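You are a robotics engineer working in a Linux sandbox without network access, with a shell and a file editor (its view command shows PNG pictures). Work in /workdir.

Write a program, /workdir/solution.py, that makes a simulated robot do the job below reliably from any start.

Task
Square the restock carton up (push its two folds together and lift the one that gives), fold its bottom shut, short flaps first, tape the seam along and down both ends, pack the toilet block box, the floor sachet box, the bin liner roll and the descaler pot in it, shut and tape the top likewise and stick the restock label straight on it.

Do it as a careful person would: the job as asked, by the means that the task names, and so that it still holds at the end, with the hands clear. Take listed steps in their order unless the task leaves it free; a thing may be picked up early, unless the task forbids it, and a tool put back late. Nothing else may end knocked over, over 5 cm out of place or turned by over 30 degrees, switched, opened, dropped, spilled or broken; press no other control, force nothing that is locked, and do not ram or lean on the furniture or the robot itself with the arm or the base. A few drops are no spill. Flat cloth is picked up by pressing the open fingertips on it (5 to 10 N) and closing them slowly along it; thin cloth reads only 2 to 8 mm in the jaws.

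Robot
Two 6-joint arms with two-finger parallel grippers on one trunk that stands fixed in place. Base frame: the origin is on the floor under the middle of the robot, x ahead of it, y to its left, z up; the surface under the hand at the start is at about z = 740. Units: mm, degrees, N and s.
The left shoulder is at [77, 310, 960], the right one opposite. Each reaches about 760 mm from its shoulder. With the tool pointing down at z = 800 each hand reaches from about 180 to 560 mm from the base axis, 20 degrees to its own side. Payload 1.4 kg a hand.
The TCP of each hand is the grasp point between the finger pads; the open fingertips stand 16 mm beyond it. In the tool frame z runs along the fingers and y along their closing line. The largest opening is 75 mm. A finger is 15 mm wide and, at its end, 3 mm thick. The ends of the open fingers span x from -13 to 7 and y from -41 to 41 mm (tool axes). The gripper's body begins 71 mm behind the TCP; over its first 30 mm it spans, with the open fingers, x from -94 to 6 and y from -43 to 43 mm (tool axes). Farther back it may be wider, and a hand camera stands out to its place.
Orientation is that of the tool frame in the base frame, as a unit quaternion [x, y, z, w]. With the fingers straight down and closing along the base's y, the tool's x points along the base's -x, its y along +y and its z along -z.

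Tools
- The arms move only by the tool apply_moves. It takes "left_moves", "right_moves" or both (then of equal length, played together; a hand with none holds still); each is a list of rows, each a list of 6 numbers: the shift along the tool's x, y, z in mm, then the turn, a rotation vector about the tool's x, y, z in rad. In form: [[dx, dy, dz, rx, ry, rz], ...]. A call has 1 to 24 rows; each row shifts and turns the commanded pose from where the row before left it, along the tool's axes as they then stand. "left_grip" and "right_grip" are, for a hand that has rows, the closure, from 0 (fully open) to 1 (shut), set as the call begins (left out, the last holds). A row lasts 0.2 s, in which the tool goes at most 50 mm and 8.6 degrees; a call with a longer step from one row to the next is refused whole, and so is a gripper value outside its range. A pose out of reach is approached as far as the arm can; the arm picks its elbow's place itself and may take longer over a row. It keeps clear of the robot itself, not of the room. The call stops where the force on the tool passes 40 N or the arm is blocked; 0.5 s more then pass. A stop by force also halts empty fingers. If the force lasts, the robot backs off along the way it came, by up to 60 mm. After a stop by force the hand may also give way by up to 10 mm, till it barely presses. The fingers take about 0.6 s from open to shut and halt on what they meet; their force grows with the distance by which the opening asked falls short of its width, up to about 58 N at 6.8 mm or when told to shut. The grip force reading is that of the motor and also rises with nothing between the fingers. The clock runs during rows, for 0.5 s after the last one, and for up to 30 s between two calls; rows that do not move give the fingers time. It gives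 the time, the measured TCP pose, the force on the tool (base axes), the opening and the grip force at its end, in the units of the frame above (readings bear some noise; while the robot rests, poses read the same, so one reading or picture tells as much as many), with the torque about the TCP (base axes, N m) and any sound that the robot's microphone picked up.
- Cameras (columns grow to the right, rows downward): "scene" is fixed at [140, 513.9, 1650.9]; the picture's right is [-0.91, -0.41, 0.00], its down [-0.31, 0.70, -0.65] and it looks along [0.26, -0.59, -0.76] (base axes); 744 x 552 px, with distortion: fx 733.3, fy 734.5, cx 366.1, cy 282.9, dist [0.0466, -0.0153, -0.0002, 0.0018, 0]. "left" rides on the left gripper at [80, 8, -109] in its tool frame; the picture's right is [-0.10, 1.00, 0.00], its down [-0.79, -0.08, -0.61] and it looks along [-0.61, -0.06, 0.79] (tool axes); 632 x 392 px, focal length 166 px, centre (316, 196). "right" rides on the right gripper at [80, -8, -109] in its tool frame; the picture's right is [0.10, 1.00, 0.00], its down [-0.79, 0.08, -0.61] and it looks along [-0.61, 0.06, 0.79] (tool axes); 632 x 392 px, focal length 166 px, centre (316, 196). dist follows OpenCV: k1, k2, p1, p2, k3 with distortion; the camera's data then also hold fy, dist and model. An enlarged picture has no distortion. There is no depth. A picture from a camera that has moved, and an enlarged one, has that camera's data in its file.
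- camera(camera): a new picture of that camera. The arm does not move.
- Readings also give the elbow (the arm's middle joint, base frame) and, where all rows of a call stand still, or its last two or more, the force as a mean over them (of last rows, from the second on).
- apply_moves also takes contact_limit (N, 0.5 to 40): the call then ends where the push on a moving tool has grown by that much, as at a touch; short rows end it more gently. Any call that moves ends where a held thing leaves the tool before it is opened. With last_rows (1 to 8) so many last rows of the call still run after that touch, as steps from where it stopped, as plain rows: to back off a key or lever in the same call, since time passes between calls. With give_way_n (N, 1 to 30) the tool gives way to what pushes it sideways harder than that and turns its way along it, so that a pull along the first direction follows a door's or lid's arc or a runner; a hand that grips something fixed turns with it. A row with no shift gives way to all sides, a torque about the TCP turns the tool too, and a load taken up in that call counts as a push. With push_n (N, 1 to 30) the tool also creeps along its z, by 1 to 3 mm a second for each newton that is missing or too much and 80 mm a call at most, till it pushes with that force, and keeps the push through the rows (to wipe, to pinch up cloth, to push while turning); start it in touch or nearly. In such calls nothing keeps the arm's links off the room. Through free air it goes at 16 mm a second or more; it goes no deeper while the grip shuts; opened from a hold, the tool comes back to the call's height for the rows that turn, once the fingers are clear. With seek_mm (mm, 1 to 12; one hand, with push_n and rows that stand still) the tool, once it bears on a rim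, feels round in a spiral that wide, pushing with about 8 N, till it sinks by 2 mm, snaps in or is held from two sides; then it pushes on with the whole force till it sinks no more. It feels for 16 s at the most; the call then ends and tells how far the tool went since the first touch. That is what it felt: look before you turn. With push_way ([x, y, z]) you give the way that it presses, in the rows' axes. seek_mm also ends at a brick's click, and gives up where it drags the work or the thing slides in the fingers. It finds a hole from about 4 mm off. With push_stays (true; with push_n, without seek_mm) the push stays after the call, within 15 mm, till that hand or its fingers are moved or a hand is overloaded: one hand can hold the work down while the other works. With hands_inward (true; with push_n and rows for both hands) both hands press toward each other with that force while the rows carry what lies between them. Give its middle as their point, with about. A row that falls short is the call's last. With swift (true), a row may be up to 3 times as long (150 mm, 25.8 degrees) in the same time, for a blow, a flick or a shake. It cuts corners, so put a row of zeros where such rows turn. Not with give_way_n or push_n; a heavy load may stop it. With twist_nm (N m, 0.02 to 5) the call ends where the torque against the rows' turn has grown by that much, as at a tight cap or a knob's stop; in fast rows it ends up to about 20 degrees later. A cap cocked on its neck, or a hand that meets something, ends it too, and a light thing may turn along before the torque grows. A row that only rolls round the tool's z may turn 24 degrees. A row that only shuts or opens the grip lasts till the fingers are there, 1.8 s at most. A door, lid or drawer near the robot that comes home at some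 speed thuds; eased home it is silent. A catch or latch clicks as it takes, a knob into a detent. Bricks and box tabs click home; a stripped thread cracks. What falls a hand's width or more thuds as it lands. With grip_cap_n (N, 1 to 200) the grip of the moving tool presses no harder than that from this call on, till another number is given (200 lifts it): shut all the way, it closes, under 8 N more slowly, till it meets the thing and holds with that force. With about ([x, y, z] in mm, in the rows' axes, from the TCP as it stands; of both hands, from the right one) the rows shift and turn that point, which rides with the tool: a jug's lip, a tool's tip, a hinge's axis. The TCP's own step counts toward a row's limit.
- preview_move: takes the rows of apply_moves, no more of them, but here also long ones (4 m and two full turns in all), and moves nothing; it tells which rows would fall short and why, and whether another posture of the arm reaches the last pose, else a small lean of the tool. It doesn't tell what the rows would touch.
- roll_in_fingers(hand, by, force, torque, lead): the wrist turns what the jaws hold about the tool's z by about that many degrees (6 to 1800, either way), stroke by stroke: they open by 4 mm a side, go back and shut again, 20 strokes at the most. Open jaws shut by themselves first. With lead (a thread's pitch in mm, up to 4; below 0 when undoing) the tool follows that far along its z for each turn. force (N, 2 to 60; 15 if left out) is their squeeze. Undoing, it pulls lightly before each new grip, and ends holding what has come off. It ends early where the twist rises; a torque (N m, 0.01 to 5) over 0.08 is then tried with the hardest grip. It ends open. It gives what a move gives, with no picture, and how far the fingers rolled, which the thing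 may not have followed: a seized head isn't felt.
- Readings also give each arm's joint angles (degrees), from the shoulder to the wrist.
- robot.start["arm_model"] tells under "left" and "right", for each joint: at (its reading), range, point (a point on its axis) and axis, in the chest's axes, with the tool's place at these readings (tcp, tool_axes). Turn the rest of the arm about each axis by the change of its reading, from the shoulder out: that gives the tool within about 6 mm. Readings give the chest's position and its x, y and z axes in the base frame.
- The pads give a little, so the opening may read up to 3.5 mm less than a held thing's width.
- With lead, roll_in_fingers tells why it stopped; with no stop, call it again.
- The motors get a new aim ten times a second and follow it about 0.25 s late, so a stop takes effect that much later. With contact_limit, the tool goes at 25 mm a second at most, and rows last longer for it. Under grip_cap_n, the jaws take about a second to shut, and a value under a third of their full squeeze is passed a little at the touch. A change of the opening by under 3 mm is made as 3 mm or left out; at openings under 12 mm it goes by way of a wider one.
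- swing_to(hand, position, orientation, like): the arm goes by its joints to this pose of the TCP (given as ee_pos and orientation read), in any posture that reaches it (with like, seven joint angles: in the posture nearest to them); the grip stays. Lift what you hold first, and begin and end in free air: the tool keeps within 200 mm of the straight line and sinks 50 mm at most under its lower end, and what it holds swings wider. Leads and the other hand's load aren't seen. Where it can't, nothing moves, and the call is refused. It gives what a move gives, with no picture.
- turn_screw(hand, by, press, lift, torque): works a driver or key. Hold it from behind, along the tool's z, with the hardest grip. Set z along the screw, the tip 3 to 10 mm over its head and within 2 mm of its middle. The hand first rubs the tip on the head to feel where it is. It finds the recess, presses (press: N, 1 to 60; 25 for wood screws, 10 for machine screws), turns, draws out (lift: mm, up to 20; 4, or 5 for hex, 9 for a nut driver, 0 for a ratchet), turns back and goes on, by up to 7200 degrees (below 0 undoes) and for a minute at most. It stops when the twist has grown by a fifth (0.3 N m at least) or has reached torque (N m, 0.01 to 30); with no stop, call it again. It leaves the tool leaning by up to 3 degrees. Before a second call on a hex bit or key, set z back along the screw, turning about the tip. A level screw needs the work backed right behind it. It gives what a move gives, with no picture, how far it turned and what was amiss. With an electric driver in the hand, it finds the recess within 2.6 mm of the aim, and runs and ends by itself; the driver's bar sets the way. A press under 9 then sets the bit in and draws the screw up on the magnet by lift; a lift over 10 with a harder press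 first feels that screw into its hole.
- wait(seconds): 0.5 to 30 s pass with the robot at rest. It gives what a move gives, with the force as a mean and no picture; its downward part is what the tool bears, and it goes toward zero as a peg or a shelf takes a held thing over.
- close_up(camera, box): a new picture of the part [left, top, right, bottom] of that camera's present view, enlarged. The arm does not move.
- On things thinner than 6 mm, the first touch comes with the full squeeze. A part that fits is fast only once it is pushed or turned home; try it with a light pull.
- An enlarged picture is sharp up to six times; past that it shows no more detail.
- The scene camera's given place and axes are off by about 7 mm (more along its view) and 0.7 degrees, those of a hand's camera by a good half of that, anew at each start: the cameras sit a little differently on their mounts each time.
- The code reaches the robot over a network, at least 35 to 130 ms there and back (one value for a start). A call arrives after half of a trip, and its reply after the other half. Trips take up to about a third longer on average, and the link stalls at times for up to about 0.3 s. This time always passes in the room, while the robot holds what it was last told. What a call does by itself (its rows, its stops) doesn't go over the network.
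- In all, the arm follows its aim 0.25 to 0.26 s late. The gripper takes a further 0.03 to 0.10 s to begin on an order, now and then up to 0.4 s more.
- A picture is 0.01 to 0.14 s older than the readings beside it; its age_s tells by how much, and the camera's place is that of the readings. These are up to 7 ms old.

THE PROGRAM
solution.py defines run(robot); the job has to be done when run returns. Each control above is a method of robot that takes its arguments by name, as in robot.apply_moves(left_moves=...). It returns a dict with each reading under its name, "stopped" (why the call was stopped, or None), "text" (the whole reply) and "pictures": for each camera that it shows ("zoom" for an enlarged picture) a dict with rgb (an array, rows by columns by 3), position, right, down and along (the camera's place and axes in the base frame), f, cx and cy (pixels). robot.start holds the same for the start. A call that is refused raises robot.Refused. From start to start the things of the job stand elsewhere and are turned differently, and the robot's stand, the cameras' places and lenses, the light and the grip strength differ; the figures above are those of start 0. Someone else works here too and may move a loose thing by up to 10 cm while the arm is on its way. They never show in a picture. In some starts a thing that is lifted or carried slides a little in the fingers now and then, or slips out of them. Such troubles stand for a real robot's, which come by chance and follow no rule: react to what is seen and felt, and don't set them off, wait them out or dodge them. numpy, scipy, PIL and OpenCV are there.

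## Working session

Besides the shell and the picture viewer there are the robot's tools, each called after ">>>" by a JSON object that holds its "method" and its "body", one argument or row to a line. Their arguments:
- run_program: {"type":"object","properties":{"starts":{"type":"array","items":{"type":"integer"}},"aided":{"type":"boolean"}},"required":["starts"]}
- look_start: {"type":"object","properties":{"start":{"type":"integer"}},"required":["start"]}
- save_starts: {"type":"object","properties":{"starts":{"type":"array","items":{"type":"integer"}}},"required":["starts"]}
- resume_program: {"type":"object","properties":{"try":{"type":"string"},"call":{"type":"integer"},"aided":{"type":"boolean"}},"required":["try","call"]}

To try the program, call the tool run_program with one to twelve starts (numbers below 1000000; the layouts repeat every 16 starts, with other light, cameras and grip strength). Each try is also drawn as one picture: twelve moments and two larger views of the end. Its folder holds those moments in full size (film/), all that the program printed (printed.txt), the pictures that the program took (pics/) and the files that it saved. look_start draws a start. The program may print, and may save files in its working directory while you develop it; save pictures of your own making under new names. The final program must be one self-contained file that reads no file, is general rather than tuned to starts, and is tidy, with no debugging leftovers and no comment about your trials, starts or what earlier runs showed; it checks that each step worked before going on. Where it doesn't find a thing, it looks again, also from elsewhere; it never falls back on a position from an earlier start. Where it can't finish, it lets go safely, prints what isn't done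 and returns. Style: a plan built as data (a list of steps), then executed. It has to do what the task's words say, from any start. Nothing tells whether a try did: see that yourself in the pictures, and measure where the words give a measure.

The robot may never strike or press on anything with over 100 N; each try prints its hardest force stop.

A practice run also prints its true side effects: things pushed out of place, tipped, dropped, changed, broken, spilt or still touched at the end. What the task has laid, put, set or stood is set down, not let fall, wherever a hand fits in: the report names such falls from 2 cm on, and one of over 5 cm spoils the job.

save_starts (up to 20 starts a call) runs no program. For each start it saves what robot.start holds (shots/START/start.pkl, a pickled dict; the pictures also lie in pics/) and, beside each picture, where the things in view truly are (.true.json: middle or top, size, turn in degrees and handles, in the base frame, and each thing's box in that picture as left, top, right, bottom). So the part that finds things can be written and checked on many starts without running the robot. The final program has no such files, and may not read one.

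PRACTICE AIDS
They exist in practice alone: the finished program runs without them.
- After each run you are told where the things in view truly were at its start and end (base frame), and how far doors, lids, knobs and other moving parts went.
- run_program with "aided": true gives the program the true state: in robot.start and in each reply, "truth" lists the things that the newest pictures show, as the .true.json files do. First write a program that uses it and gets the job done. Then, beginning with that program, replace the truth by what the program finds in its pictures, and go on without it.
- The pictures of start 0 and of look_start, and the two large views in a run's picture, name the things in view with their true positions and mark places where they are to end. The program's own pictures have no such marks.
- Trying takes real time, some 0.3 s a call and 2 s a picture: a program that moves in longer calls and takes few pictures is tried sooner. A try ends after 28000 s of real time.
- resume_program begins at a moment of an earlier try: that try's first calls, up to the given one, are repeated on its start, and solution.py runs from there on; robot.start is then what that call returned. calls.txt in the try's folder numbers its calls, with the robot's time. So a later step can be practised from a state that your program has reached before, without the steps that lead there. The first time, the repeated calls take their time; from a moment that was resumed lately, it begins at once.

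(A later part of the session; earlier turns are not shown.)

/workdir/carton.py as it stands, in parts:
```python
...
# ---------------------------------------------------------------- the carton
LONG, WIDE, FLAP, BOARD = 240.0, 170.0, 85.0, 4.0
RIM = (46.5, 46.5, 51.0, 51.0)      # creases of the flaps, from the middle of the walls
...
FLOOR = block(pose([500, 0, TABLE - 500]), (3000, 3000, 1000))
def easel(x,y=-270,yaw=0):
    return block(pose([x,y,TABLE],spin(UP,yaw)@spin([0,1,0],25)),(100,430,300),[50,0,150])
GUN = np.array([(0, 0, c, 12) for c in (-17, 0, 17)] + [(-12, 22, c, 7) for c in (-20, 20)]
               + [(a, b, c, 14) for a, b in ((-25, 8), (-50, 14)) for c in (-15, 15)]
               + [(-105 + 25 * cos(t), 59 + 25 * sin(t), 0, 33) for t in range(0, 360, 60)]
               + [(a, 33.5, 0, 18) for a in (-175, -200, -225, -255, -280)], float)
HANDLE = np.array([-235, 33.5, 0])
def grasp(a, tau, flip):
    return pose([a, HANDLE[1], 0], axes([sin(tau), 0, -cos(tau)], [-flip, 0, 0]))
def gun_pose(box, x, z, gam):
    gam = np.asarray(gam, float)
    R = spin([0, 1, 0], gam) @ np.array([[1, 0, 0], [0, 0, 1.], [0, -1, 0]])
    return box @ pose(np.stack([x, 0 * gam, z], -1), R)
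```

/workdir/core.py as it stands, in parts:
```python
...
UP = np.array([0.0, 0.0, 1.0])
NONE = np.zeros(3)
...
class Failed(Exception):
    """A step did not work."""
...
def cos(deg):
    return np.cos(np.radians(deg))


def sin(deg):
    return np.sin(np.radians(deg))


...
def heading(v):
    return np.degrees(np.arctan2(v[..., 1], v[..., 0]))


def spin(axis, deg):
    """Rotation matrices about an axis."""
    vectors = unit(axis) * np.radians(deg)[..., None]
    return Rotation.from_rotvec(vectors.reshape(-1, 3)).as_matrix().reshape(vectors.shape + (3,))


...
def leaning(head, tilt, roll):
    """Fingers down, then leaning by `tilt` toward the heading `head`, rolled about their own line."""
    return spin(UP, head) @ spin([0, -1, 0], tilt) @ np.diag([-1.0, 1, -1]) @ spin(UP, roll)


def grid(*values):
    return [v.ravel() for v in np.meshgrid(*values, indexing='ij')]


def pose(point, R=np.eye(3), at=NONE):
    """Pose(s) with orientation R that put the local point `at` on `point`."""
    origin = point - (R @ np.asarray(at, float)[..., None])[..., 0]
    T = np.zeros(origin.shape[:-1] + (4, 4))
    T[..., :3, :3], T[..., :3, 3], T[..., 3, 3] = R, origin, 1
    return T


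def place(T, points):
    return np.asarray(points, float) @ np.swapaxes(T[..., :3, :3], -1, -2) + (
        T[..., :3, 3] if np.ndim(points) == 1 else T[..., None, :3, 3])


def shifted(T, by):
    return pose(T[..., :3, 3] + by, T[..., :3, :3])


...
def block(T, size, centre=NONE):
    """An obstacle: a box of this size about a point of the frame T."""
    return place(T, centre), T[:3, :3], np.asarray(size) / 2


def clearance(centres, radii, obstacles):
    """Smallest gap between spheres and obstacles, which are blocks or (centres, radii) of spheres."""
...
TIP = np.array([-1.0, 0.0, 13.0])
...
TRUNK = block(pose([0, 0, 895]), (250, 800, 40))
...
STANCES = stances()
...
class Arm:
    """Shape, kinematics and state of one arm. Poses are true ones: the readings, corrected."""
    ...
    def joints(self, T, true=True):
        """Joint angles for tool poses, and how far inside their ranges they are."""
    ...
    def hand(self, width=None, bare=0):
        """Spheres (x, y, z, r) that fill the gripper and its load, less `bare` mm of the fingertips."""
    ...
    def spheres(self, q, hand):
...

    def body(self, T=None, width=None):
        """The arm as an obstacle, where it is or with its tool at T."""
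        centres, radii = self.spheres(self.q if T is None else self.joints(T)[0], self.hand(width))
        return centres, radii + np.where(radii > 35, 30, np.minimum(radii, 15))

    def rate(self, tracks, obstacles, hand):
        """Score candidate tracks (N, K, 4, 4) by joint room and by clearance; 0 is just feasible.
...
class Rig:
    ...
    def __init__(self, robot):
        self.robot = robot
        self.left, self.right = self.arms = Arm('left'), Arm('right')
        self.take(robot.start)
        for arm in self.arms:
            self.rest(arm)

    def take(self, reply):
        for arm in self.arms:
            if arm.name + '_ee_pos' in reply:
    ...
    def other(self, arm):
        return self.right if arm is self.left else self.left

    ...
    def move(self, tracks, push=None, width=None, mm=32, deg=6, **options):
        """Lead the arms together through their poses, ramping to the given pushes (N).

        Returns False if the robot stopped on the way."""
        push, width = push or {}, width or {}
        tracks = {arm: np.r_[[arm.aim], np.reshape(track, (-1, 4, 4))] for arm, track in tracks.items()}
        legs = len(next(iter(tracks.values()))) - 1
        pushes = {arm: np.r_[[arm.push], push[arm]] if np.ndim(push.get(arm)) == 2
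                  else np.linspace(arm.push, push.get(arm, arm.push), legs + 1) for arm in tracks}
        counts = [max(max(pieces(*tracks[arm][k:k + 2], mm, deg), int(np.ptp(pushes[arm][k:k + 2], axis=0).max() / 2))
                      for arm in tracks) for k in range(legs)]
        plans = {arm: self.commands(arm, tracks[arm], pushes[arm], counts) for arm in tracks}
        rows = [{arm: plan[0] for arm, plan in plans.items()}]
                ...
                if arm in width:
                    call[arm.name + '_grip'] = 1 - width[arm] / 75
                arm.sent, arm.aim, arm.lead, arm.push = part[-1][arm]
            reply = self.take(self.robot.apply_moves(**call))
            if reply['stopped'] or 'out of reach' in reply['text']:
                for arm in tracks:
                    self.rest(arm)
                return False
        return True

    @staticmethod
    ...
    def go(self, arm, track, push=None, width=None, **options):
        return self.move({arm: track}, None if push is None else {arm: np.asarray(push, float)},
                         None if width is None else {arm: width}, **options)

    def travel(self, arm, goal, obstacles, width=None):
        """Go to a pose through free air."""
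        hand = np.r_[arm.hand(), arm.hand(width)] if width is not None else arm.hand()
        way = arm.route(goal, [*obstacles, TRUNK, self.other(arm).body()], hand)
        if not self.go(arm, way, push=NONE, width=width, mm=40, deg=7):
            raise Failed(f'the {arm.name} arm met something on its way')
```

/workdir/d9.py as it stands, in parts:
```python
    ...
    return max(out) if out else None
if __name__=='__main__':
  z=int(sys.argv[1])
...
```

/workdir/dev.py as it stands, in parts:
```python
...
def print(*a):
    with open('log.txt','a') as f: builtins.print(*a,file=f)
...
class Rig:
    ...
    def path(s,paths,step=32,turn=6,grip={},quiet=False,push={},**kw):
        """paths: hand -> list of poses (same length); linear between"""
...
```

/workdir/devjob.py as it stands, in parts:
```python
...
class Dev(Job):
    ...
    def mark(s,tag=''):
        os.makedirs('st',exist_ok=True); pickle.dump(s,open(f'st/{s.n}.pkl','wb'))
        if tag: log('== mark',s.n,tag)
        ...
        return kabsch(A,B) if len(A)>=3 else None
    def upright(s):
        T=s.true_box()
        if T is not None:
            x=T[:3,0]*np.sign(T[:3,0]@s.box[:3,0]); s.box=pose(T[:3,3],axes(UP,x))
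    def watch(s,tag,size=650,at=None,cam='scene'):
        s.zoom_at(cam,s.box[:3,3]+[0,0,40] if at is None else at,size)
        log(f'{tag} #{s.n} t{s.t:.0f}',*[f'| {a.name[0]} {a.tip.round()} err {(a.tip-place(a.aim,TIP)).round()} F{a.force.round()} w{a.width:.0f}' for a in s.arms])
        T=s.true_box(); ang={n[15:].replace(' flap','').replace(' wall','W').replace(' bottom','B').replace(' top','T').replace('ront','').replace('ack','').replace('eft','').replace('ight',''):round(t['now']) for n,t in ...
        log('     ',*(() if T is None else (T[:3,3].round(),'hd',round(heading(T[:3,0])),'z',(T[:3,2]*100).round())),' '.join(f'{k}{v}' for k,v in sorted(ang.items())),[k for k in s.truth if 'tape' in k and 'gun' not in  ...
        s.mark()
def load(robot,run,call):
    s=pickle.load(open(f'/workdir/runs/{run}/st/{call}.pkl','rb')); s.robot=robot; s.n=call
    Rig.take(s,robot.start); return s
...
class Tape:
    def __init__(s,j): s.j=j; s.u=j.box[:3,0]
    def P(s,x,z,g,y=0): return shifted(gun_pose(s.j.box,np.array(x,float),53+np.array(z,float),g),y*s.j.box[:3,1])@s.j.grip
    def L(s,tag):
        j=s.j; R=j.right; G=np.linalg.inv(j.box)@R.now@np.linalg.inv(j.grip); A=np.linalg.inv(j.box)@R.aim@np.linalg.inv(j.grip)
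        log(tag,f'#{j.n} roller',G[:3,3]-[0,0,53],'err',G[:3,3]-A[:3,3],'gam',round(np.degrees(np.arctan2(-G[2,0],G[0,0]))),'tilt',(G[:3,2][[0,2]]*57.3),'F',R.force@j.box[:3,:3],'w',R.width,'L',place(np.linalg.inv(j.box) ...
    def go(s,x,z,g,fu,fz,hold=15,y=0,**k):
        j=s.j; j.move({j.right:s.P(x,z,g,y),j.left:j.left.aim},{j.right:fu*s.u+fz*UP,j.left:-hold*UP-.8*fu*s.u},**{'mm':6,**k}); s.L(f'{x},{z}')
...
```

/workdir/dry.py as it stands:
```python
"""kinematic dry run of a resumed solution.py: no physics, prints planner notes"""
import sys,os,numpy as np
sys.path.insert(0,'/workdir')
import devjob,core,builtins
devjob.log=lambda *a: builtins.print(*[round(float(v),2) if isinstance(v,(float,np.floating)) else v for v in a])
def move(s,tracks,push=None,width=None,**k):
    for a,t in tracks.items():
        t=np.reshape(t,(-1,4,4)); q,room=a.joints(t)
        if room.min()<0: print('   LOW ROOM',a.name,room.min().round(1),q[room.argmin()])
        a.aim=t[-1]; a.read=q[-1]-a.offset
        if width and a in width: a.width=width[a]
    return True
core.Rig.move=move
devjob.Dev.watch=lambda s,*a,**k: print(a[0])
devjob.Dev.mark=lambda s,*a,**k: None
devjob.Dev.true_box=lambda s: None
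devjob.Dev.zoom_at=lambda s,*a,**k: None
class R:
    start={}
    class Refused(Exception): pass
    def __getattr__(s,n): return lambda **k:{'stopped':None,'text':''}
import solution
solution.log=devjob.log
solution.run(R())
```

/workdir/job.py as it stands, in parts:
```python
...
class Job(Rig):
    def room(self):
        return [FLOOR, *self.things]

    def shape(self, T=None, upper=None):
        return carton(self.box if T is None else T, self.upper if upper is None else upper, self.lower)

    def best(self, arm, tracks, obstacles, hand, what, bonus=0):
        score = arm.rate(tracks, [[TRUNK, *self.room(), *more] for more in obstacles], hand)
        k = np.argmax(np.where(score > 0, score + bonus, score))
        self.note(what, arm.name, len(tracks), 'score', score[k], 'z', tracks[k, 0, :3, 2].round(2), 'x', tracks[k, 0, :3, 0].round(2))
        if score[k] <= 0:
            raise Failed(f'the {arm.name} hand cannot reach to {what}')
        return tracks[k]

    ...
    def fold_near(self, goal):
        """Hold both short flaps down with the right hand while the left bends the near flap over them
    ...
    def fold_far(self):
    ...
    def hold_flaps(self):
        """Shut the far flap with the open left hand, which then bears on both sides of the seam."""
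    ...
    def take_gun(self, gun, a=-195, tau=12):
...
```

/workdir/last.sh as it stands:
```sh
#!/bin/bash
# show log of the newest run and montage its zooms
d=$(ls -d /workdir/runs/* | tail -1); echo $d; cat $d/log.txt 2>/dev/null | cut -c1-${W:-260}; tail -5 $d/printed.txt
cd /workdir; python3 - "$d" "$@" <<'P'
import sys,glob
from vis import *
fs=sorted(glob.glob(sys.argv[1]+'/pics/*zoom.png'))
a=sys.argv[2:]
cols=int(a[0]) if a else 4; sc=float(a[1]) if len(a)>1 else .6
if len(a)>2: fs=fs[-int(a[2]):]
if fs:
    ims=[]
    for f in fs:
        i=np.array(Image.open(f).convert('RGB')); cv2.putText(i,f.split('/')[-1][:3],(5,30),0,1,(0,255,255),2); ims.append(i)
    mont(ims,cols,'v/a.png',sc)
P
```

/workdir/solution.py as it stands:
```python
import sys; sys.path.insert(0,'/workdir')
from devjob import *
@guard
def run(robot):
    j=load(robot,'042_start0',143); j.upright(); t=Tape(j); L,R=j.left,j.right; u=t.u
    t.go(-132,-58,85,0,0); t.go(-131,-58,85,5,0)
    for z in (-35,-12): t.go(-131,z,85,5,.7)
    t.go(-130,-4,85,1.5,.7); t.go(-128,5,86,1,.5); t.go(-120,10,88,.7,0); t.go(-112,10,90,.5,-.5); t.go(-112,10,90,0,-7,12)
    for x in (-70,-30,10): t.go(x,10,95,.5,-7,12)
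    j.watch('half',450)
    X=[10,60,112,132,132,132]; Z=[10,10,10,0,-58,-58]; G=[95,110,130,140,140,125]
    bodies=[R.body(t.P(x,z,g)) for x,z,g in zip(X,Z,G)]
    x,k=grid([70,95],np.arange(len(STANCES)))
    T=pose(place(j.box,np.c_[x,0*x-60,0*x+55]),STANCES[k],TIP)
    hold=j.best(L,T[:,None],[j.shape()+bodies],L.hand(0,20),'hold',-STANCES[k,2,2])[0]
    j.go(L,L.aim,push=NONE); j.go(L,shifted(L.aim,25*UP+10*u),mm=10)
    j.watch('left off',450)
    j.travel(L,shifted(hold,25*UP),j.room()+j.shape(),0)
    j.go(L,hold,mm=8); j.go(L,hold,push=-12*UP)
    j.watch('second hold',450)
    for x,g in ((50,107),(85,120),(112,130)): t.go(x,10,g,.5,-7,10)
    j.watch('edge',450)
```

View /workdir/v/a.png

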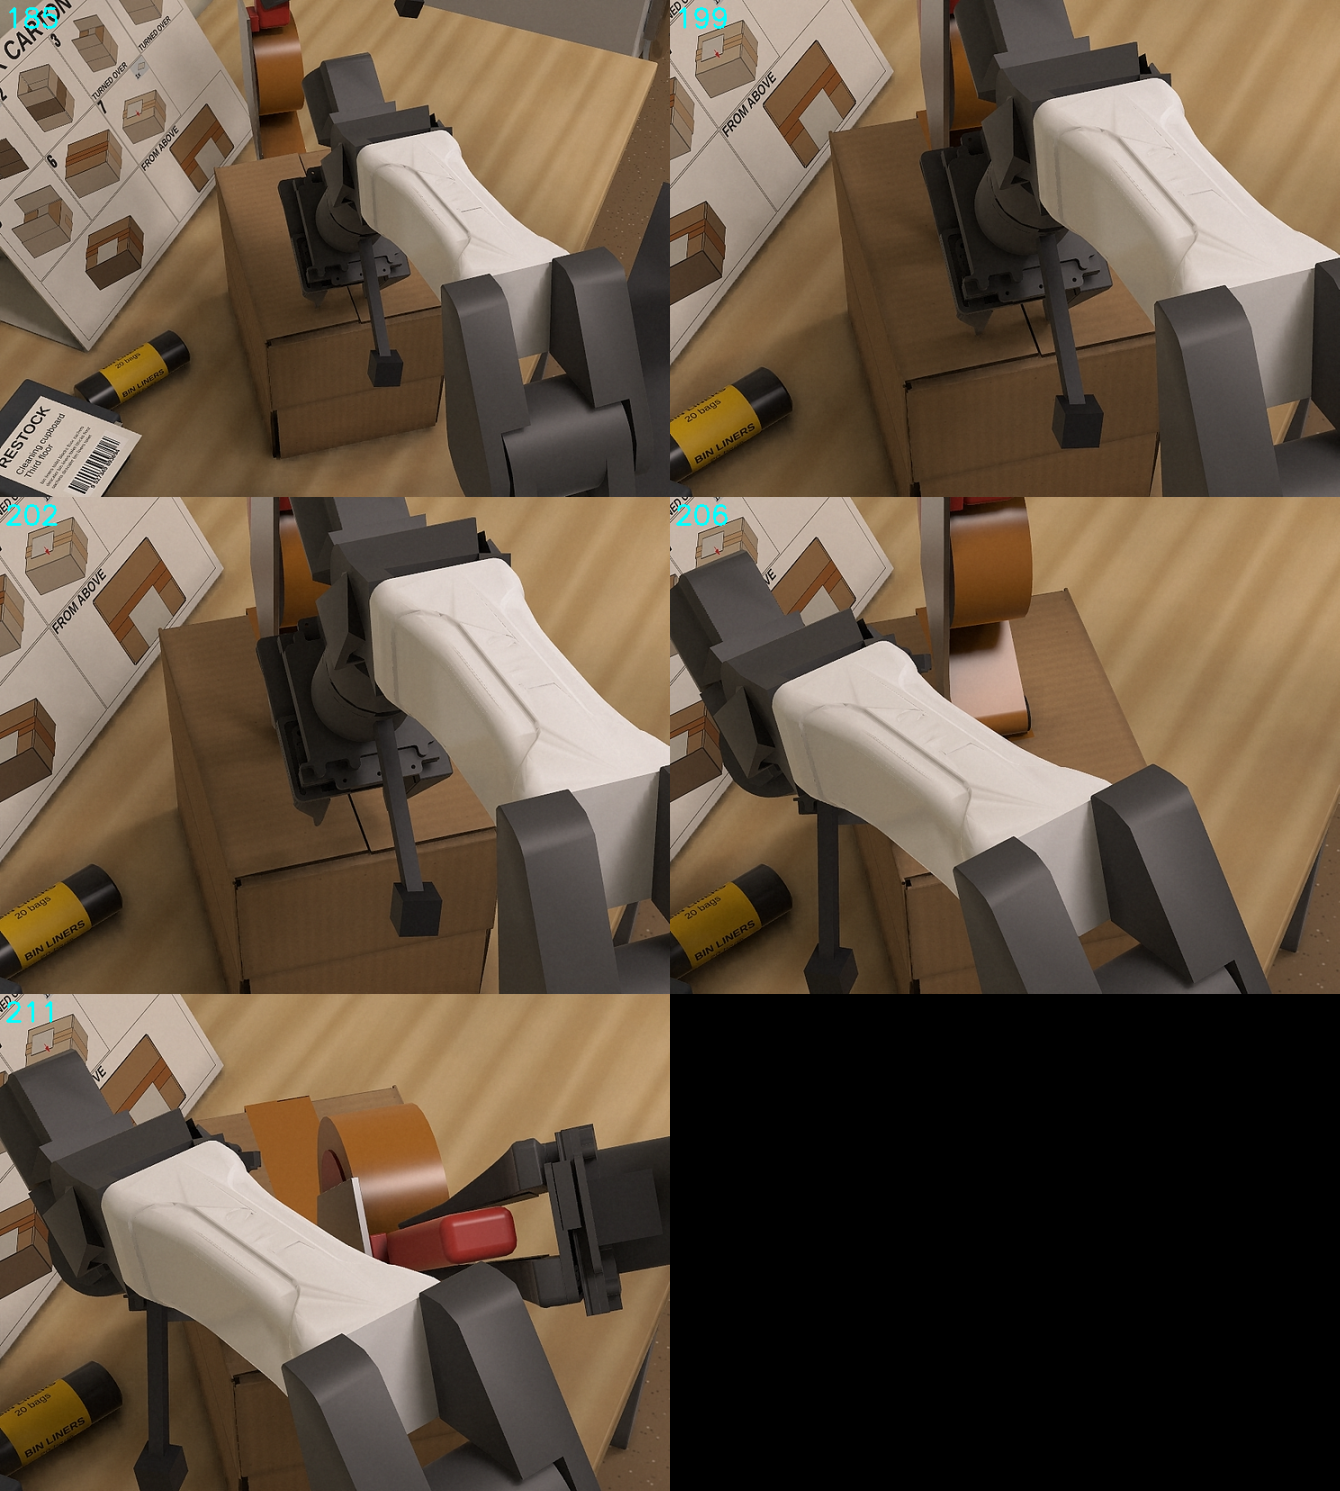

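```bash
cd /workdir && python3 - <<'E'
s=open('solution.py').read()
s=s.replace("    j.watch('half',450)\n","").replace("    j.watch('left off',450)\n","").replace("    j.watch('second hold',450)\n","")
s=s.replace("    j.watch('edge',450)\n","""    t.go(114,10,132,.5,-1,12); t.go(124,10,136,0,-.5,12); t.go(132,4,140,0,0,12); t.go(133,-10,142,0,0,12); t.go(131,-10,142,-5,0,12)
    for z in (-25,-40,-55): t.go(131,z,142,-5,-.5,12)
    j.watch('down',350,place(j.box,[120,0,30]))
    for g in (135,128,121,114):
        x=max(131,120+12*cos(g)+28.6*sin(g)); t.go(x,-55,g,-5,0,12)
        if 'snap' in j.last['text']: break
    j.watch('cut',350,place(j.box,[120,0,30]))
    t.go(134,-55,g,0,0,12); t.go(160,-50,135,0,0,12); t.go(170,30,125,0,0,12)
    j.go(L,L.aim,push=NONE); j.go(L,shifted(L.aim,40*UP),mm=10)
    j.travel(R,t.P(-230,40,85),j.room()+j.shape())
    j.travel(L,pose([330,250,1000],leaning(-20,20,0)),j.room()+j.shape())
    j.watch('done',450)
""")
open('solution.py','w').write(s)
E
python3 dry.py | cut -c1-150 | grep -v roller
```

```text
   hold left 10620 score 0.75 z [-0.1 -0.7 -0.7] x [-0.4  0.6 -0.7]
down
Traceback (most recent call last):
  File "/workdir/devjob.py", line 63, in run
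    try: f(robot)
         ~^^^^^^^
  File "/workdir/solution.py", line 24, in run
    if 'snap' in j.last['text']: break
                 ~~~~~~^^^^^^^^
TypeError: 'NoneType' object is not subscriptable
```

>>> {"method": "resume_program", "body": {
  "try": "042_start0",
  "call": 143,
  "aided": true
}}

```text
start 0: the program ran to its end; ended at 324 s after 40 calls; force stops 0; side effects: restock carton back bottom is still touched; tape gun is still touched; picture: runs/044_start0/film.png
truly, at the start (base frame, mm): restock carton middle [420.0, -135.0, 742.0], turned -90.0 degrees; toilet block box middle [415.0, 100.0, 760.0], turned 28.0 degrees; restock carton inside top [375.0, -135.0, 828.0], turned -90.0 degrees; floor sachet box middle [458.0, 237.0, 758.0], turned 58.0 degrees; bin liner roll middle [613.0, -26.0, 758.0], turned -118.0 degrees; descaler pot middle [323.0, 236.0, 760.0], turned -176.0 degrees; restock label middle [595.0, 115.0, 815.0], turned -90.0 degrees; restock carton back bottom flap middle [326.0, -305.0, 752.0], turned to 0.0 degrees (shut 90.0, open 0.0); red tape gun middle [449.0, -571.0, 769.0], turned 10.0 degrees; restock carton back wall middle [420.0, -305.0, 752.0], turned to 178.0 degrees (shut 90.0, open 0.0); restock carton back top flap middle [514.0, -305.0, 752.0], turned to 0.0 degrees (shut 90.0, open 0.0); restock carton front bottom flap middle [326.0, -135.0, 742.0], turned to 0.0 degrees (shut 90.0, open 0.0)
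truly, at the end (base frame, mm): restock carton middle [374.0, -201.0, 876.0], turned -51.0 degrees; toilet block box middle [415.0, 100.0, 760.0], turned 28.0 degrees; restock carton inside top [442.0, -146.0, 921.0], turned -51.0 degrees; floor sachet box middle [458.0, 237.0, 758.0], turned 58.0 degrees; bin liner roll middle [615.0, -26.0, 758.0], turned -116.0 degrees; descaler pot middle [323.0, 236.0, 760.0], turned -176.0 degrees; restock label middle [595.0, 115.0, 815.0], turned -90.0 degrees; restock carton left bottom flap middle [392.0, -86.0, 923.0], turned to 90.0 degrees (shut 90.0, open 0.0); red tape gun middle [315.0, 4.0, 1069.0], turned -50.0 degrees; restock carton back bottom flap middle [477.0, -120.0, 927.0], turned to 90.2 degrees (shut 90.0, open 0.0); restock carton left wall middle [366.0, -52.0, 876.0], turned to 89.4 degrees (shut 90.0, open 0.0); restock carton back wall middle [510.0, -92.0, 876.0], turned to 90.6 degrees (shut 90.0, open 0.0); restock carton front bottom flap middle [408.0, -173.0, 927.0], turned to 90.2 degrees (shut 90.0, open 0.0); restock carton left top flap middle [366.0, -52.0, 787.0], turned to 0.4 degrees (shut 90.0, open 0.0); restock carton back top flap middle [510.0, -93.0, 783.0], turned to 0.2 degrees (shut 90.0, open 0.0); label feeder middle [621.0, 115.0, 777.0], turned -90.0 degrees
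truly, parts that move: restock carton back bottom flap turns from 90 (shut) to 0 (open) degrees: 0 at the start, 0 to 90.3 on the way, 90.2 at the end; restock carton back wall turns from 90 (shut) to 0 (open) degrees: 178 at the start, 90.6 to 178 on the way, 90.6 at the end; restock carton back top flap turns from 90 (shut) to 0 (open) degrees: 0 at the start, -1.2 to 1.3 on the way, 0.2 at the end; restock carton front bottom flap turns from 90 (shut) to 0 (open) degrees: 0 at the start, 0 to 90.3 on the way, 90.2 at the end; restock carton left bottom flap turns from 90 (shut) to 0 (open) degrees: 90 at the start, 90 to 90 on the way, 90 at the end; restock carton left wall turns from 90 (shut) to 0 (open) degrees: 89.4 at the start, 89.4 to 89.4 on the way, 89.4 at the end; restock carton left top flap turns from 90 (shut) to 0 (open) degrees: 0.4 at the start, 0.4 to 0.4 on the way, 0.4 at the end; restock carton right bottom flap turns from 90 (shut) to 0 (open) degrees: 90 at the start, 90 to 90 on the way, 90 at the end
```

```bash
cd /workdir; ./last.sh 2 .9 | tail -42
```

```text
  >> 161 290.9 ['heard: rip, rip']
50,10 #161 roller [48.9  2.7 12.2] err [-1.1  2.7  2.2] gam 107 tilt [-0.   0.1] F [-1.3 -2.7  5.1] w 21.8 L [ 61.8 -59.1  58.1]
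  >> 162 294.3 ['heard: rip']
85,10 #162 roller [78.7  2.2 12.1] err [-6.3  2.2  2.1] gam 121 tilt [0.3 0.3] F [-2.5 -1.   5.1] w 21.8 L [ 61.8 -59.2  58. ]
  >> 163 297.1 ['heard: rip, rip']
112,10 #163 roller [104.2   6.   11.3] err [-7.8  6.   1.3] gam 132 tilt [0.5 1. ] F [-3.   1.8  1.9] w 21.8 L [ 61.8 -59.2  58. ]
114,10 #164 roller [114.9   2.   11.6] err [0.9 2.  1.6] gam 132 tilt [-0.4  0.2] F [-1.5  1.6 -2.2] w 21.8 L [ 62.  -59.5  57.7]
124,10 #165 roller [126.3   0.3   9.8] err [ 2.3  0.3 -0.2] gam 135 tilt [-0.7  0.2] F [-2.2  2.3 -4.5] w 21.8 L [ 62.1 -59.2  57.4]
  >> 166 300.9 ['right hand out of reach, approached as far as the arm can: row 4 (row 4: the arm would meet the other arm; short by 5.0 mm and 1.0 degrees)']
132,4 #166 roller [134.4   0.3   2.5] err [0. 0. 0.] gam 138 tilt [-0.5  0.2] F [-1.7  1.2 -3.3] w 21.8 L [ 62.1 -59.2  57.4]
  >> 167 301.7 ['stopped in row 2 (left hand): the arm was blocked (hand on something outside); the commanded pose is now the measured one']
133,-10 #167 roller [141.4   3.7 -11.9] err [0. 0. 0.] gam 137 tilt [-1.7  2. ] F [-0.6  0.7 -1.8] w 21.8 L [ 58.  -57.2  64.1]
131,-10 #168 roller [88.7 19.8 17.1] err [-42.3  19.8  27.1] gam 149 tilt [4.9 0.7] F [-0.7  2.3 -4.9] w 21.8 L [ 71.6 -53.5  57.5]
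131,-25 #169 roller [84.7 20.3 10.4] err [-46.3  20.3  35.4] gam 151 tilt [5.  0.5] F [-0.4  1.4  1. ] w 21.8 L [ 71.9 -53.4  57.4]
131,-40 #170 roller [77.2 21.9  9.1] err [-53.8  21.9  49.1] gam 153 tilt [5.2 0.5] F [ 1.2 -0.3  3.3] w 21.8 L [ 72.  -53.4  57.3]
131,-55 #171 roller [67.8 27.2  8.1] err [-63.2  27.2  63.1] gam 155 tilt [6.2 0.8] F [ 1.8 -0.5  4.8] w 21.8 L [ 72.1 -53.4  57.3]
down #172 t307 | l [437. -57. 934.] err [-12.   9.  -7.] F[ 1. -1. 13.] w0 | r [ 303.   32. 1047.] err [ 16. -33.  28.] F[-1.  2.  5.] w22
      [ 442. -147.  876.] hd 129 z [   0.    0. -100.] bB90 bT0 bW91 fB90 lB90 lT0 lW89 rB90 
131.7379725676967,-55 #173 roller [55.3 30.7  8.3] err [-76.4  30.7  63.3] gam 149 tilt [7.3 0.4] F [ 0.9 -0.3 -1.5] w 21.8 L [ 72.1 -53.4  57.3]
135.14916984924434,-55 #174 roller [52.4 26.9  8.5] err [-82.8  26.9  63.5] gam 142 tilt [ 7.9 -1. ] F [ 2.  -1.   1.5] w 21.8 L [ 72.3 -53.3  57.3]
138.33452790115976,-55 #175 roller [51.4 16.9 10.2] err [-86.9  16.9  65.2] gam 134 tilt [ 7.9 -3. ] F [ 2.1 -1.8  1.8] w 21.8 L [ 72.5 -53.2  57. ]
  >> 176 312.5 ['heard: snap, rip']
141.24656037166878,-55 #176 roller [59.  -1.1 12. ] err [-82.2  -1.1  67. ] gam 126 tilt [ 7.4 -6. ] F [0.3 1.  0.8] w 21.8 L [ 72.6 -53.1  57. ]
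cut #177 t312 | l [437. -57. 933.] err [-12.   9.  -7.] F[ 0. -1. 13.] w0 | r [ 357.  -32. 1117.] err [ 24. -40.  54.] F[-1. -0.  1.] w22
      [ 443. -146.  876.] hd 129 z [   0.    0. -100.] bB90 bT1 bW91 fB90 lB90 lT0 lW89 rB90 
  >> 178 313.5 ['heard: rip']
134,-55 #178 roller [107.7 -31.9  13.3] err [-26.3 -31.9  68.3] gam 118 tilt [ 2.5 -9.6] F [0.8 0.1 2.4] w 21.8 L [ 66.1 -55.8  58. ]
160,-50 #179 roller [157.   -7.8 -38.1] err [-3.  -7.8 11.9] gam 135 tilt [ 0.5 -2.1] F [-0.   0.3 -3.2] w 21.8 L [ 65.5 -56.3  58. ]
  >> 180 318.9 ['right hand out of reach, approached as far as the arm can: row 5 (row 5: the arm would meet the other arm; short by 5.0 mm and 1.0 degrees)']
170,30 #180 roller [158.6  -6.4 -20.3] err [0. 0. 0.] gam 133 tilt [ 0.6 -2. ] F [ 1.1  1.2 -6.1] w 21.8 L [ 65.5 -56.3  58. ]
  >> 183 323.5 ['right hand out of reach, approached as far as the arm can: row 3 (row 3: the arm would meet the other arm; short by 10.0 mm and 2.0 degrees)']
Traceback (most recent call last):
  File "/workdir/devjob.py", line 63, in run
    try: f(robot)
         ~^^^^^^^
  File "solution.py", line 28, in run
    j.travel(R,t.P(-230,40,85),j.room()+j.shape())
    ~~~~~~~~^^^^^^^^^^^^^^^^^^^^^^^^^^^^^^^^^^^^^^
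  File "/workdir/core.py", line 392, in travel
    raise Failed(f'the {arm.name} arm met something on its way')
core.Failed: the right arm met something on its way
```

View /workdir/v/a.png

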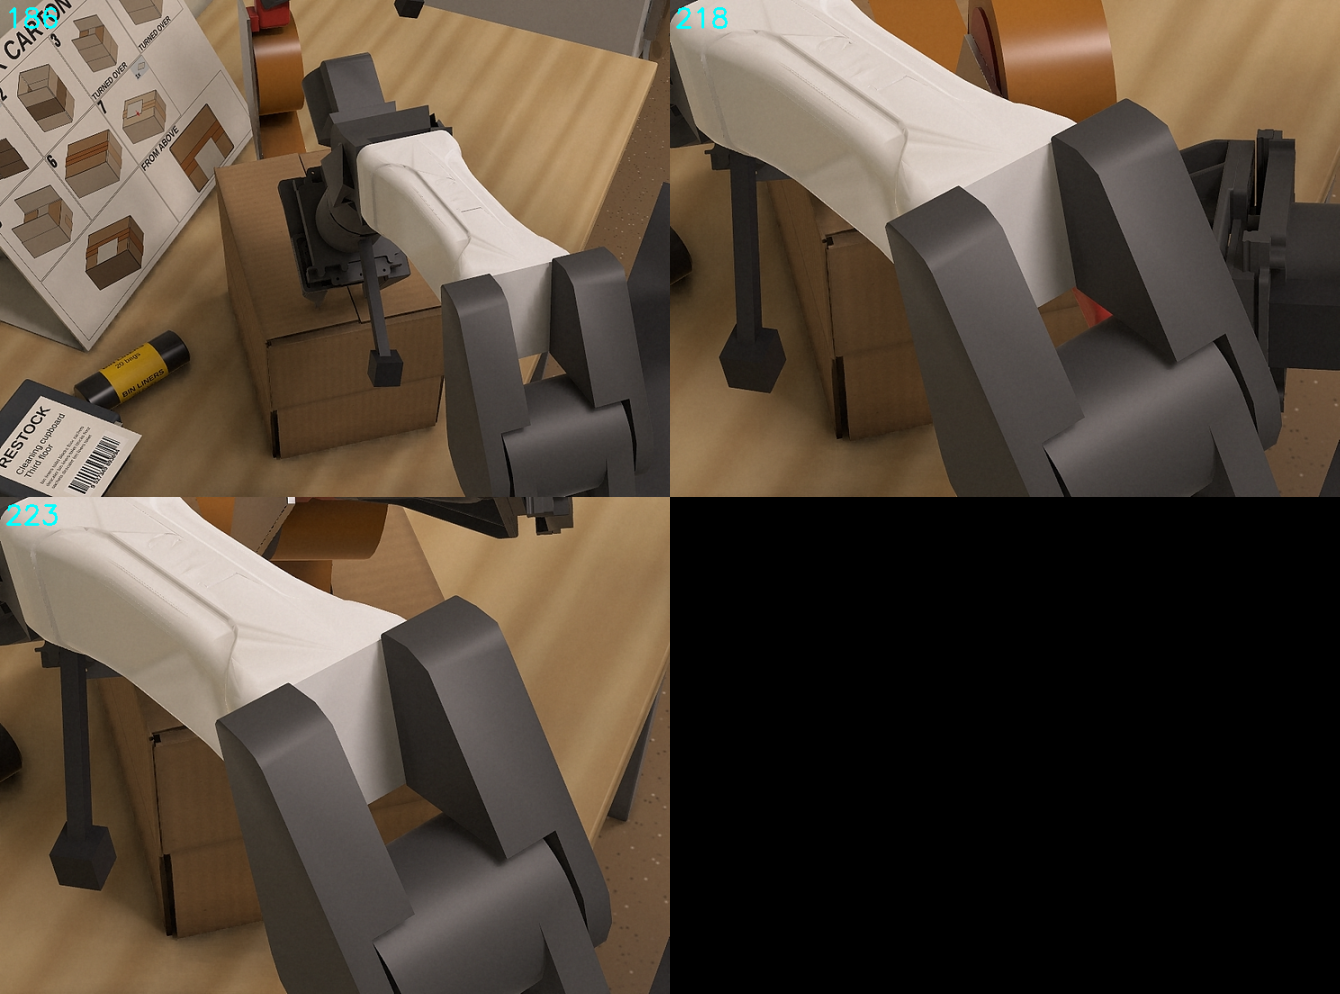

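```bash
cd /workdir && cat > d10.py <<'E'
from devjob import *
def raw(arm,q,true=True):
    c,r=arm.spheres(q,arm.hand()[:len(arm.hand())-len(arm.held)])
    return c-(0 if true else arm.base),r
def gap(A,B):
    d=np.linalg.norm(A[0][:,None]-B[0],axis=-1)-A[1][:,None]-B[1]; i=np.unravel_index(d.argmin(),d.shape); return round(d.min()),int(i[0]),int(i[1]),A[0][i[0]].round(),B[0][i[1]].round()
for n in (163,164,165,166,179,180):
    j=pickle.load(open(f'runs/044_start0/st/{n}.pkl','rb')); L,R=j.left,j.right
    print(n,'true',gap(raw(L,L.q),raw(R,R.q))[:3],'read',gap(raw(L,L.read,False),raw(R,R.read,False))[:3],'sent',gap(raw(L,L.joints(L.sent,False)[0],False),raw(R,R.joints(R.sent,False)[0],False)))
print(L.q,R.q)
E
python3 d10.py; grep -n "meet" -r runs/0[0-4]*/log.txt | cut -c1-200 | head -20
```

```text
163 true (62, 4, 39) read (55, 5, 39) sent (49, 4, 39, array([ 305.,  145., 1178.]), array([ 252.,   62., 1135.]))
164 true (62, 4, 39) read (53, 5, 40) sent (40, 4, 39, array([ 308.,  143., 1174.]), array([ 248.,   68., 1156.]))
165 true (49, 2, 39) read (47, 5, 40) sent (38, 3, 39, array([ 271.,  167., 1195.]), array([ 234.,   86., 1146.]))
166 true (42, 2, 39) read (46, 4, 40) sent (46, 4, 40, array([ 290.,  153., 1200.]), array([ 244.,   72., 1154.]))
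179 true (49, 2, 39) read (59, 2, 39) sent (37, 2, 39, array([ 227.,  193., 1155.]), array([ 215.,  112., 1094.]))
180 true (40, 2, 39) read (48, 2, 39) sent (48, 2, 39, array([ 214.,  202., 1168.]), array([ 219.,  104., 1108.]))
[ 31.9  38.3  71.5  41.2  47.  -27.1] [ 76.1   0.3 117.1  -7.6 140.2 -29.1]
runs/024_start0/log.txt:18:  >> 86 152.9 ['right hand out of reach, approached as far as the arm can: row 11 (row 11: the arm would meet the other arm; short by 6.0 mm and 0.0 degrees)']
runs/025_start0/log.txt:18:  >> 86 148.0 ['right hand out of reach, approached as far as the arm can: row 4 (row 4: the arm would meet the other arm; short by 5.0 mm and 0.0 degrees)']
runs/030_start0/log.txt:3:  >> 100 175.7 ['right hand out of reach, approached as far as the arm can: row 21 (row 21: the arm would meet the other arm; short by 5.0 mm and 2.0 degrees)']
runs/044_start0/log.txt:28:  >> 166 300.9 ['right hand out of reach, approached as far as the arm can: row 4 (row 4: the arm would meet the other arm; short by 5.0 mm and 1.0 degrees)']
runs/044_start0/log.txt:48:  >> 180 318.9 ['right hand out of reach, approached as far as the arm can: row 5 (row 5: the arm would meet the other arm; short by 5.0 mm and 1.0 degrees)']
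runs/044_start0/log.txt:50:  >> 183 323.5 ['right hand out of reach, approached as far as the arm can: row 3 (row 3: the arm would meet the other arm; short by 10.0 mm and 2.0 degrees)']
```

```bash
cd /workdir && cat > d11.py <<'E'
from carton import *
import sys
L,R=Arm('left'),Arm('right'); L.width=R.width=22
def held(g): return np.c_[place(np.linalg.inv(g),GUN[:,:3]),GUN[:,3]]
ST=STANCES[::3]; ST=ST[ST[:,2,2]<-.35]
def study(cx,cy,hd,z,ex=None):
    ex=ex or cx+210
    box=pose([cx,cy,z],spin(UP,hd)); out=[]
    st=[FLOOR,TRUNK,easel(ex),block(box,(244,174,106))]
    P=np.array([(x,-62,56) for x in(-20,20,60,100)]); T=pose(place(box,P)[:,None],ST,TIP).reshape(-1,4,4); which=np.repeat(np.arange(len(P)),len(ST))
    ok=L.rate(T[:,None],[st],L.hand(0,20))>.75; T=T[ok]; which=which[ok]
    if not len(T): return None
    q=L.joints(T)[0]; q=q+np.array([0,2.2,1.2,0,0,0]); c,r=L.spheres(q,L.hand(0,20))
    for tau in (0,15,30,45):
     for a in (-195,-235):
      g=grasp(a,tau,-1); R.held=held(g)
      for g2 in (138,160):
        X=np.array([-150,-134,-134,0,60,118,134,134,134.]); Z=53+np.array([-58,-58,0,12,12,12,0,-55,-55.]); G=np.array([85,85,85,95,100,g2-15,g2,g2,125])
        tr=gun_pose(box,X,Z,G)@g; q,room=R.joints(tr)
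        C,Rr=R.spheres(q,R.hand(22)); n=len(GUN)
        gap=clearance(C[:,:-n],Rr[:-n],st).min()
        room=min(room.min(),gap,70-np.abs(np.diff(q,axis=0)).max())
        if room<12: continue
        arm=clearance(c,r,[(C[k,:-n],Rr[:-n]) for k in range(4,9)]); gun=clearance(c,r,[(C[k,-n:],Rr[-n:]) for k in range(4,9)])
        sc=np.minimum(arm,gun+45); k=sc.argmax()
        out.append((round(float(sc[k])),round(float(room)),tau,a,g2,int(P[which[k],0]),T[k,:3,2].round(1).tolist()))
    return max(out) if out else None
if __name__=='__main__':
  z=int(sys.argv[1])
  for cx,cy in((380,-120),(380,-200),(440,-80),(440,-150),(440,-230),(500,-100),(500,-180),(500,-260)):
    for rel in (95,105,115,125):
        hd=round(heading(np.array([cx-60,cy+300]))+rel)
        print(cx,cy,rel,hd,study(cx,cy,hd,z),flush=True)
E
(python3 d11.py 876 > v/o1.txt &  python3 d11.py 793 > v/o2.txt; wait); paste v/o1.txt v/o2.txt | sed 's/np.float64//g'
```

```text
380 -120 95 124 (69, 34, 0, -195, 138, 100, [-0.1, -0.7, -0.7])	380 -120 95 124 (75, 13, 0, -195, 138, 100, [-0.1, -0.7, -0.7])
380 -120 105 134 (86, 26, 0, -195, 138, 60, [-0.2, -0.7, -0.7])	380 -120 105 134 (64, 23, 30, -235, 138, 100, [0.2, -0.7, -0.7])
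380 -120 115 144 (105, 19, 30, -195, 138, -20, [-0.1, -0.7, -0.7])	380 -120 115 144 (102, 17, 30, -235, 138, -20, [-0.1, -0.7, -0.7])
380 -120 125 154 (110, 13, 15, -195, 138, -20, [-0.1, -0.7, -0.7])	380 -120 125 154 None
380 -200 95 112 (49, 31, 0, -195, 138, 100, [-0.1, -0.7, -0.7])	380 -200 95 112 (51, 21, 15, -195, 138, 100, [-0.1, -0.7, -0.7])
380 -200 105 122 (81, 23, 0, -195, 138, 100, [-0.2, -0.7, -0.7])	380 -200 105 122 (80, 16, 0, -235, 138, 100, [-0.2, -0.7, -0.7])
380 -200 115 132 (87, 15, 30, -195, 138, 60, [-0.2, -0.7, -0.7])	380 -200 115 132 (86, 13, 30, -235, 138, 100, [-0.4, -0.6, -0.7])
380 -200 125 142 None	380 -200 125 142 (103, 14, 45, -195, 138, -20, [-0.1, -0.7, -0.7])
440 -80 95 125 (51, 37, 0, -195, 138, 100, [0.2, -0.7, -0.7])	440 -80 95 125 (53, 18, 0, -195, 138, 100, [-0.1, -0.7, -0.7])
440 -80 105 135 (81, 34, 0, -195, 138, 100, [-0.1, -0.7, -0.7])	440 -80 105 135 (74, 20, 0, -235, 138, 100, [-0.1, -0.7, -0.7])
440 -80 115 145 (89, 29, 15, -195, 138, 20, [-0.1, -0.7, -0.7])	440 -80 115 145 (93, 25, 15, -195, 138, -20, [-0.1, -0.7, -0.7])
440 -80 125 155 (102, 19, 0, -235, 138, -20, [0.2, -0.7, -0.7])	440 -80 125 155 (108, 18, 15, -235, 138, -20, [-0.1, -0.7, -0.7])
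440 -150 95 117 (37, 35, 0, -195, 138, 100, [-0.1, -0.7, -0.7])	440 -150 95 117 (59, 15, 0, -195, 138, 100, [-0.1, -0.7, -0.7])
440 -150 105 127 (75, 30, 0, -195, 138, 100, [-0.1, -0.7, -0.7])	440 -150 105 127 (75, 29, 15, -195, 138, 100, [-0.1, -0.7, -0.7])
440 -150 115 137 (86, 24, 15, -195, 138, 60, [-0.1, -0.7, -0.7])	440 -150 115 137 (86, 21, 15, -195, 138, 60, [-0.1, -0.7, -0.7])
440 -150 125 147 (91, 22, 15, -195, 138, 20, [-0.1, -0.7, -0.7])	440 -150 125 147 (89, 15, 15, -235, 138, 20, [-0.1, -0.7, -0.7])
440 -230 95 105 (8, 35, 0, -195, 138, 100, [0.2, -0.7, -0.7])	440 -230 95 105 (21, 14, 0, -195, 138, 100, [0.2, -0.7, -0.7])
440 -230 105 115 (35, 15, 0, -195, 160, 100, [0.2, -0.7, -0.7])	440 -230 105 115 (39, 27, 15, -195, 138, 100, [-0.1, -0.7, -0.7])
440 -230 115 125 (76, 18, 0, -195, 138, 100, [-0.1, -0.7, -0.7])	440 -230 115 125 (77, 20, 15, -195, 138, 100, [-0.1, -0.7, -0.7])
440 -230 125 135 (84, 18, 15, -195, 138, 100, [-0.1, -0.7, -0.7])	440 -230 125 135 (87, 18, 30, -195, 138, 60, [-0.1, -0.7, -0.7])
500 -100 95 119 (18, 39, 0, -195, 138, 100, [0.2, -0.7, -0.7])	500 -100 95 119 (40, 22, 0, -195, 138, 100, [0.2, -0.7, -0.7])
500 -100 105 129 (54, 35, 0, -195, 138, 100, [0.2, -0.7, -0.7])	500 -100 105 129 (66, 15, 0, -195, 138, 100, [-0.1, -0.7, -0.7])
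500 -100 115 139 (83, 31, 0, -195, 138, 100, [-0.1, -0.7, -0.7])	500 -100 115 139 (80, 32, 15, -195, 138, 100, [-0.1, -0.7, -0.7])
500 -100 125 149 (88, 20, 0, -195, 138, 60, [-0.1, -0.7, -0.7])	500 -100 125 149 (90, 15, 15, -195, 138, -20, [0.2, -0.7, -0.7])
500 -180 95 110 (-1, 25, 0, -195, 160, 100, [0.3, -0.7, -0.7])	500 -180 95 110 (15, 20, 0, -195, 138, 100, [0.2, -0.7, -0.7])
500 -180 105 120 (31, 34, 0, -195, 138, 100, [0.2, -0.7, -0.7])	500 -180 105 120 (44, 12, 0, -195, 138, 100, [-0.1, -0.7, -0.7])
500 -180 115 130 (64, 31, 15, -195, 138, 100, [0.2, -0.7, -0.7])	500 -180 115 130 (75, 16, 0, -235, 138, 100, [-0.1, -0.7, -0.7])
500 -180 125 140 (84, 21, 0, -235, 138, 100, [-0.1, -0.7, -0.7])	500 -180 125 140 (82, 15, 15, -195, 138, 100, [-0.1, -0.7, -0.7])
500 -260 95 100 (-37, 25, 0, -195, 160, 100, [0.5, -0.5, -0.7])	500 -260 95 100 (-28, 18, 0, -195, 138, 100, [0.3, -0.7, -0.7])
500 -260 105 110 (5, 34, 0, -195, 138, 100, [0.3, -0.7, -0.7])	500 -260 105 110 (-5, 16, 15, -195, 160, 100, [0.3, -0.7, -0.7])
500 -260 115 120 (28, 29, 15, -195, 138, 100, [0.3, -0.7, -0.7])	500 -260 115 120 (45, 15, 0, -235, 138, 100, [0.2, -0.7, -0.7])
500 -260 125 130 (63, 19, 0, -235, 138, 100, [0.2, -0.7, -0.7])	500 -260 125 130 (68, 14, 15, -195, 138, 100, [0.2, -0.7, -0.7])
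```

```bash
cd /workdir
python3 - <<'E'
s=open('core.py').read()
s=s.replace('''    def body(self, T=None, width=None):
        """The arm as an obstacle, where it is or with its tool at T."""
        centres, radii = self.spheres(self.q if T is None else self.joints(T)[0], self.hand(width))
        return centres, radii + np.where(radii > 35, 30, np.minimum(radii, 15))
''','''    def body(self, T=None, width=None, berth=32):
        """The arm as an obstacle, where it is or with its tool at T."""
        centres, radii = self.spheres(self.q if T is None else self.joints(T)[0], self.hand(width))
        more = np.where(radii >= 16, berth, radii)
        more[len(radii) - len(self.held):] = 10
        return centres, radii + more
''')
s=s.replace('''        """Lead the arms together through their poses, ramping to the given pushes (N).

        Returns False if the robot stopped on the way."""
''','''        """Lead the arms together through their poses, ramping to the given pushes (N)."""
''')
s=s.replace('''                    self.rest(arm)
                return False
        return True
''','''                    self.rest(arm)
                raise Failed(f"the robot stopped: {reply['stopped'] or 'a pose was out of reach'}")
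''')
s=s.replace("        return self.move({arm: track}, None if","        self.move({arm: track}, None if").replace("                         None if width is None else {arm: width}, **options)","                  None if width is None else {arm: width}, **options)")
s=s.replace('''[*obstacles, TRUNK, self.other(arm).body()], hand)
        if not self.go(arm, way, push=NONE, width=width, mm=40, deg=7):
            raise Failed(f'the {arm.name} arm met something on its way')''','''[*obstacles, TRUNK, self.other(arm).body(berth=45)], hand)
        self.go(arm, way, push=NONE, width=width, mm=40, deg=7)''')
open('core.py','w').write(s)
s=open('job.py').read()
s+='''
    def roll(self, path, hold):
        """Lead the gun's roller along rows of (x, z, lean, push along the seam, push down), while the left
        hand keeps the carton where it is."""
        left, right, seam = self.left, self.right, self.box[:3, 0]
        x, z, lean, along, down = np.transpose(path)
        self.move({right: gun_pose(self.box, x, z, lean) @ self.grip, left: [left.aim] * len(x)},
                  {right: np.outer(along, seam) - np.outer(down, UP), left: -np.outer(0.8 * along, seam) - hold * UP}, mm=7, deg=3)
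        self.roller(path[-1])

    def tape(self):
        left, right, box = self.left, self.right, self.box
        self.travel(right, gun_pose(box, -160, -58, 85) @ self.grip, self.room() + self.shape())
        self.roll([(-132, -58, 85, 0, 0), (-131, -58, 85, 5, 0), (-131, -12, 85, 5, -0.7)], 15)
        self.roll([(-130, -4, 85, 1.5, -0.7), (-128, 5, 86, 1, -0.5), (-120, 10, 88, 0.7, 0), (-114, 10, 90, 0.5, 0.5)], 15)
        self.roll([(-114, 10, 90, 0, 7), (10, 10, 95, 0.5, 7)], 12)
        rest = [(10, 10, 95), (60, 10, 110), (112, 10, 128), (132, 0, 138), (132, -55, 138), (140, -55, 115)]
        bodies = [right.body(gun_pose(box, *row) @ self.grip, berth=70) for row in rest]
        x, k = grid([20, 60, 100], np.flatnonzero(STANCES[:, 2, 2] < -0.5))
        spots = pose(place(box, np.c_[x, 0 * x - 60, 0 * x + TOP + 2]), STANCES[k], TIP)
        hold = self.best(left, spots[:, None], [self.shape() + bodies], left.hand(0, 30), 'hold the carton')[0]
        self.go(left, left.aim, push=NONE)
        self.go(left, shifted(left.aim, 25 * UP + 10 * box[:3, 0]), mm=10)
        self.travel(left, shifted(hold, 25 * UP), self.room() + self.shape(), 0)
        self.go(left, hold, mm=8)
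        self.go(left, hold, push=-8 * UP)
        self.roll([(112, 10, 128, 0.5, 7), (114, 10, 130, 0.5, 1)], 8)
        self.roll([(124, 10, 134, 0, 0.5), (132, 4, 138, 0, 0), (133, -10, 138, 0, 0)], 10)
        self.roll([(131, -10, 140, -5, 0)], 10)
        self.roll([(131, -55, 140, -5, 0.5)], 10)
        self.watch('down', 350, place(box, [120, 0, 30]))
        for lean in (133, 126, 119, 112):
            self.roll([(max(131, 120 + 12 * cos(lean) + 28.6 * sin(lean)), -55, lean, -5, 0)], 10)
            if 'snap' in self.last['text']:
                break
        self.roll([(136, -55, lean, 0, 0), (160, -50, 125, 0, 0), (165, 35, 115, 0, 0)], 5)
        self.go(left, left.aim, push=NONE)
        self.go(left, shifted(left.aim, 40 * UP), mm=10)
'''
open('job.py','w').write(s)
s=open('carton.py').read()
s=s.replace("    gam = np.asarray(gam, float)\n","    x, z, gam = np.asarray(x, float), np.asarray(z) + TOP, np.asarray(gam, float)\n").replace("LONG, WIDE, FLAP, BOARD = 240.0, 170.0, 85.0, 4.0","LONG, WIDE, FLAP, BOARD, TOP = 240.0, 170.0, 85.0, 4.0, 53.0")
open('carton.py','w').write(s)
s=open('devjob.py').read()
s=s.replace("np.array(x,float),53+np.array(z,float),g)","x,z,g)").replace("    def upright(s):","    def roller(s,row): Tape(s).L(str(tuple(round(float(v),1) for v in row)))\n    def upright(s):")
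open('devjob.py','w').write(s)
s=open('dry.py').read()
s=s.replace("class R:","devjob.Dev.roller=lambda s,*a: None\ndevjob.Dev.take=lambda s,r: setattr(s,'last',{'text':''})\nclass R:").replace("    return True\n","    s.last={'text':''}\n")
open('dry.py','w').write(s)
E
cat > solution.py <<'E'
import sys; sys.path.insert(0,'/workdir')
from devjob import *
@guard
def run(robot):
    j=load(robot,'029_start0',97); j.upright(); j.upper=(68,68,0,0)
    j.fold_near(pose([440,-150,876],spin(UP,136))); j.upright(); j.fold_far(); j.upright(); j.hold_flaps(); j.upright()
    j.mark('held')
    j.take_gun(pose([360,-604,769],spin(UP,10),HANDLE),tau=12)
    j.tape()
    j.travel(j.left,pose([330,250,1000],leaning(-20,20,0)),j.room()+j.shape())
    j.watch('done',450)
E
python3 dry.py
```

```text
   hold the short flaps right 9 score 0.95 z [-0.1  0.6 -0.8] x [-0.1  0.8  0.6]
   bend a long flap left 14 score 0.56 z [ 0.1 -1.  -0.2] x [-0.   0.2 -1. ]
bent
slack
turned
   fold a long flap right score 1.72 z [ 0.4  0.  -0.9] x [-0.9  0.  -0.4] z [ 0.4  0.  -0.9] x [-0.9  0.  -0.4]
near shut
   bend a long flap left 14 score 0.28 z [ 0.6 -0.6 -0.5] x [-0.4  0.3 -0.9]
bent
free
   hold the flaps left 14 score 0.97 z [ 0.5 -0.5 -0.8] x [-0.6  0.5 -0.6]
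far shut
held
   take the tape gun right 10 score 0.66 z [ 0.2  0.1 -1. ] x [0.9 0.4 0.2]
   hold the carton left 7635 score 1.57 z [-0.1 -0.6 -0.8] x [-0.6  0.7 -0.4]
down
done
```

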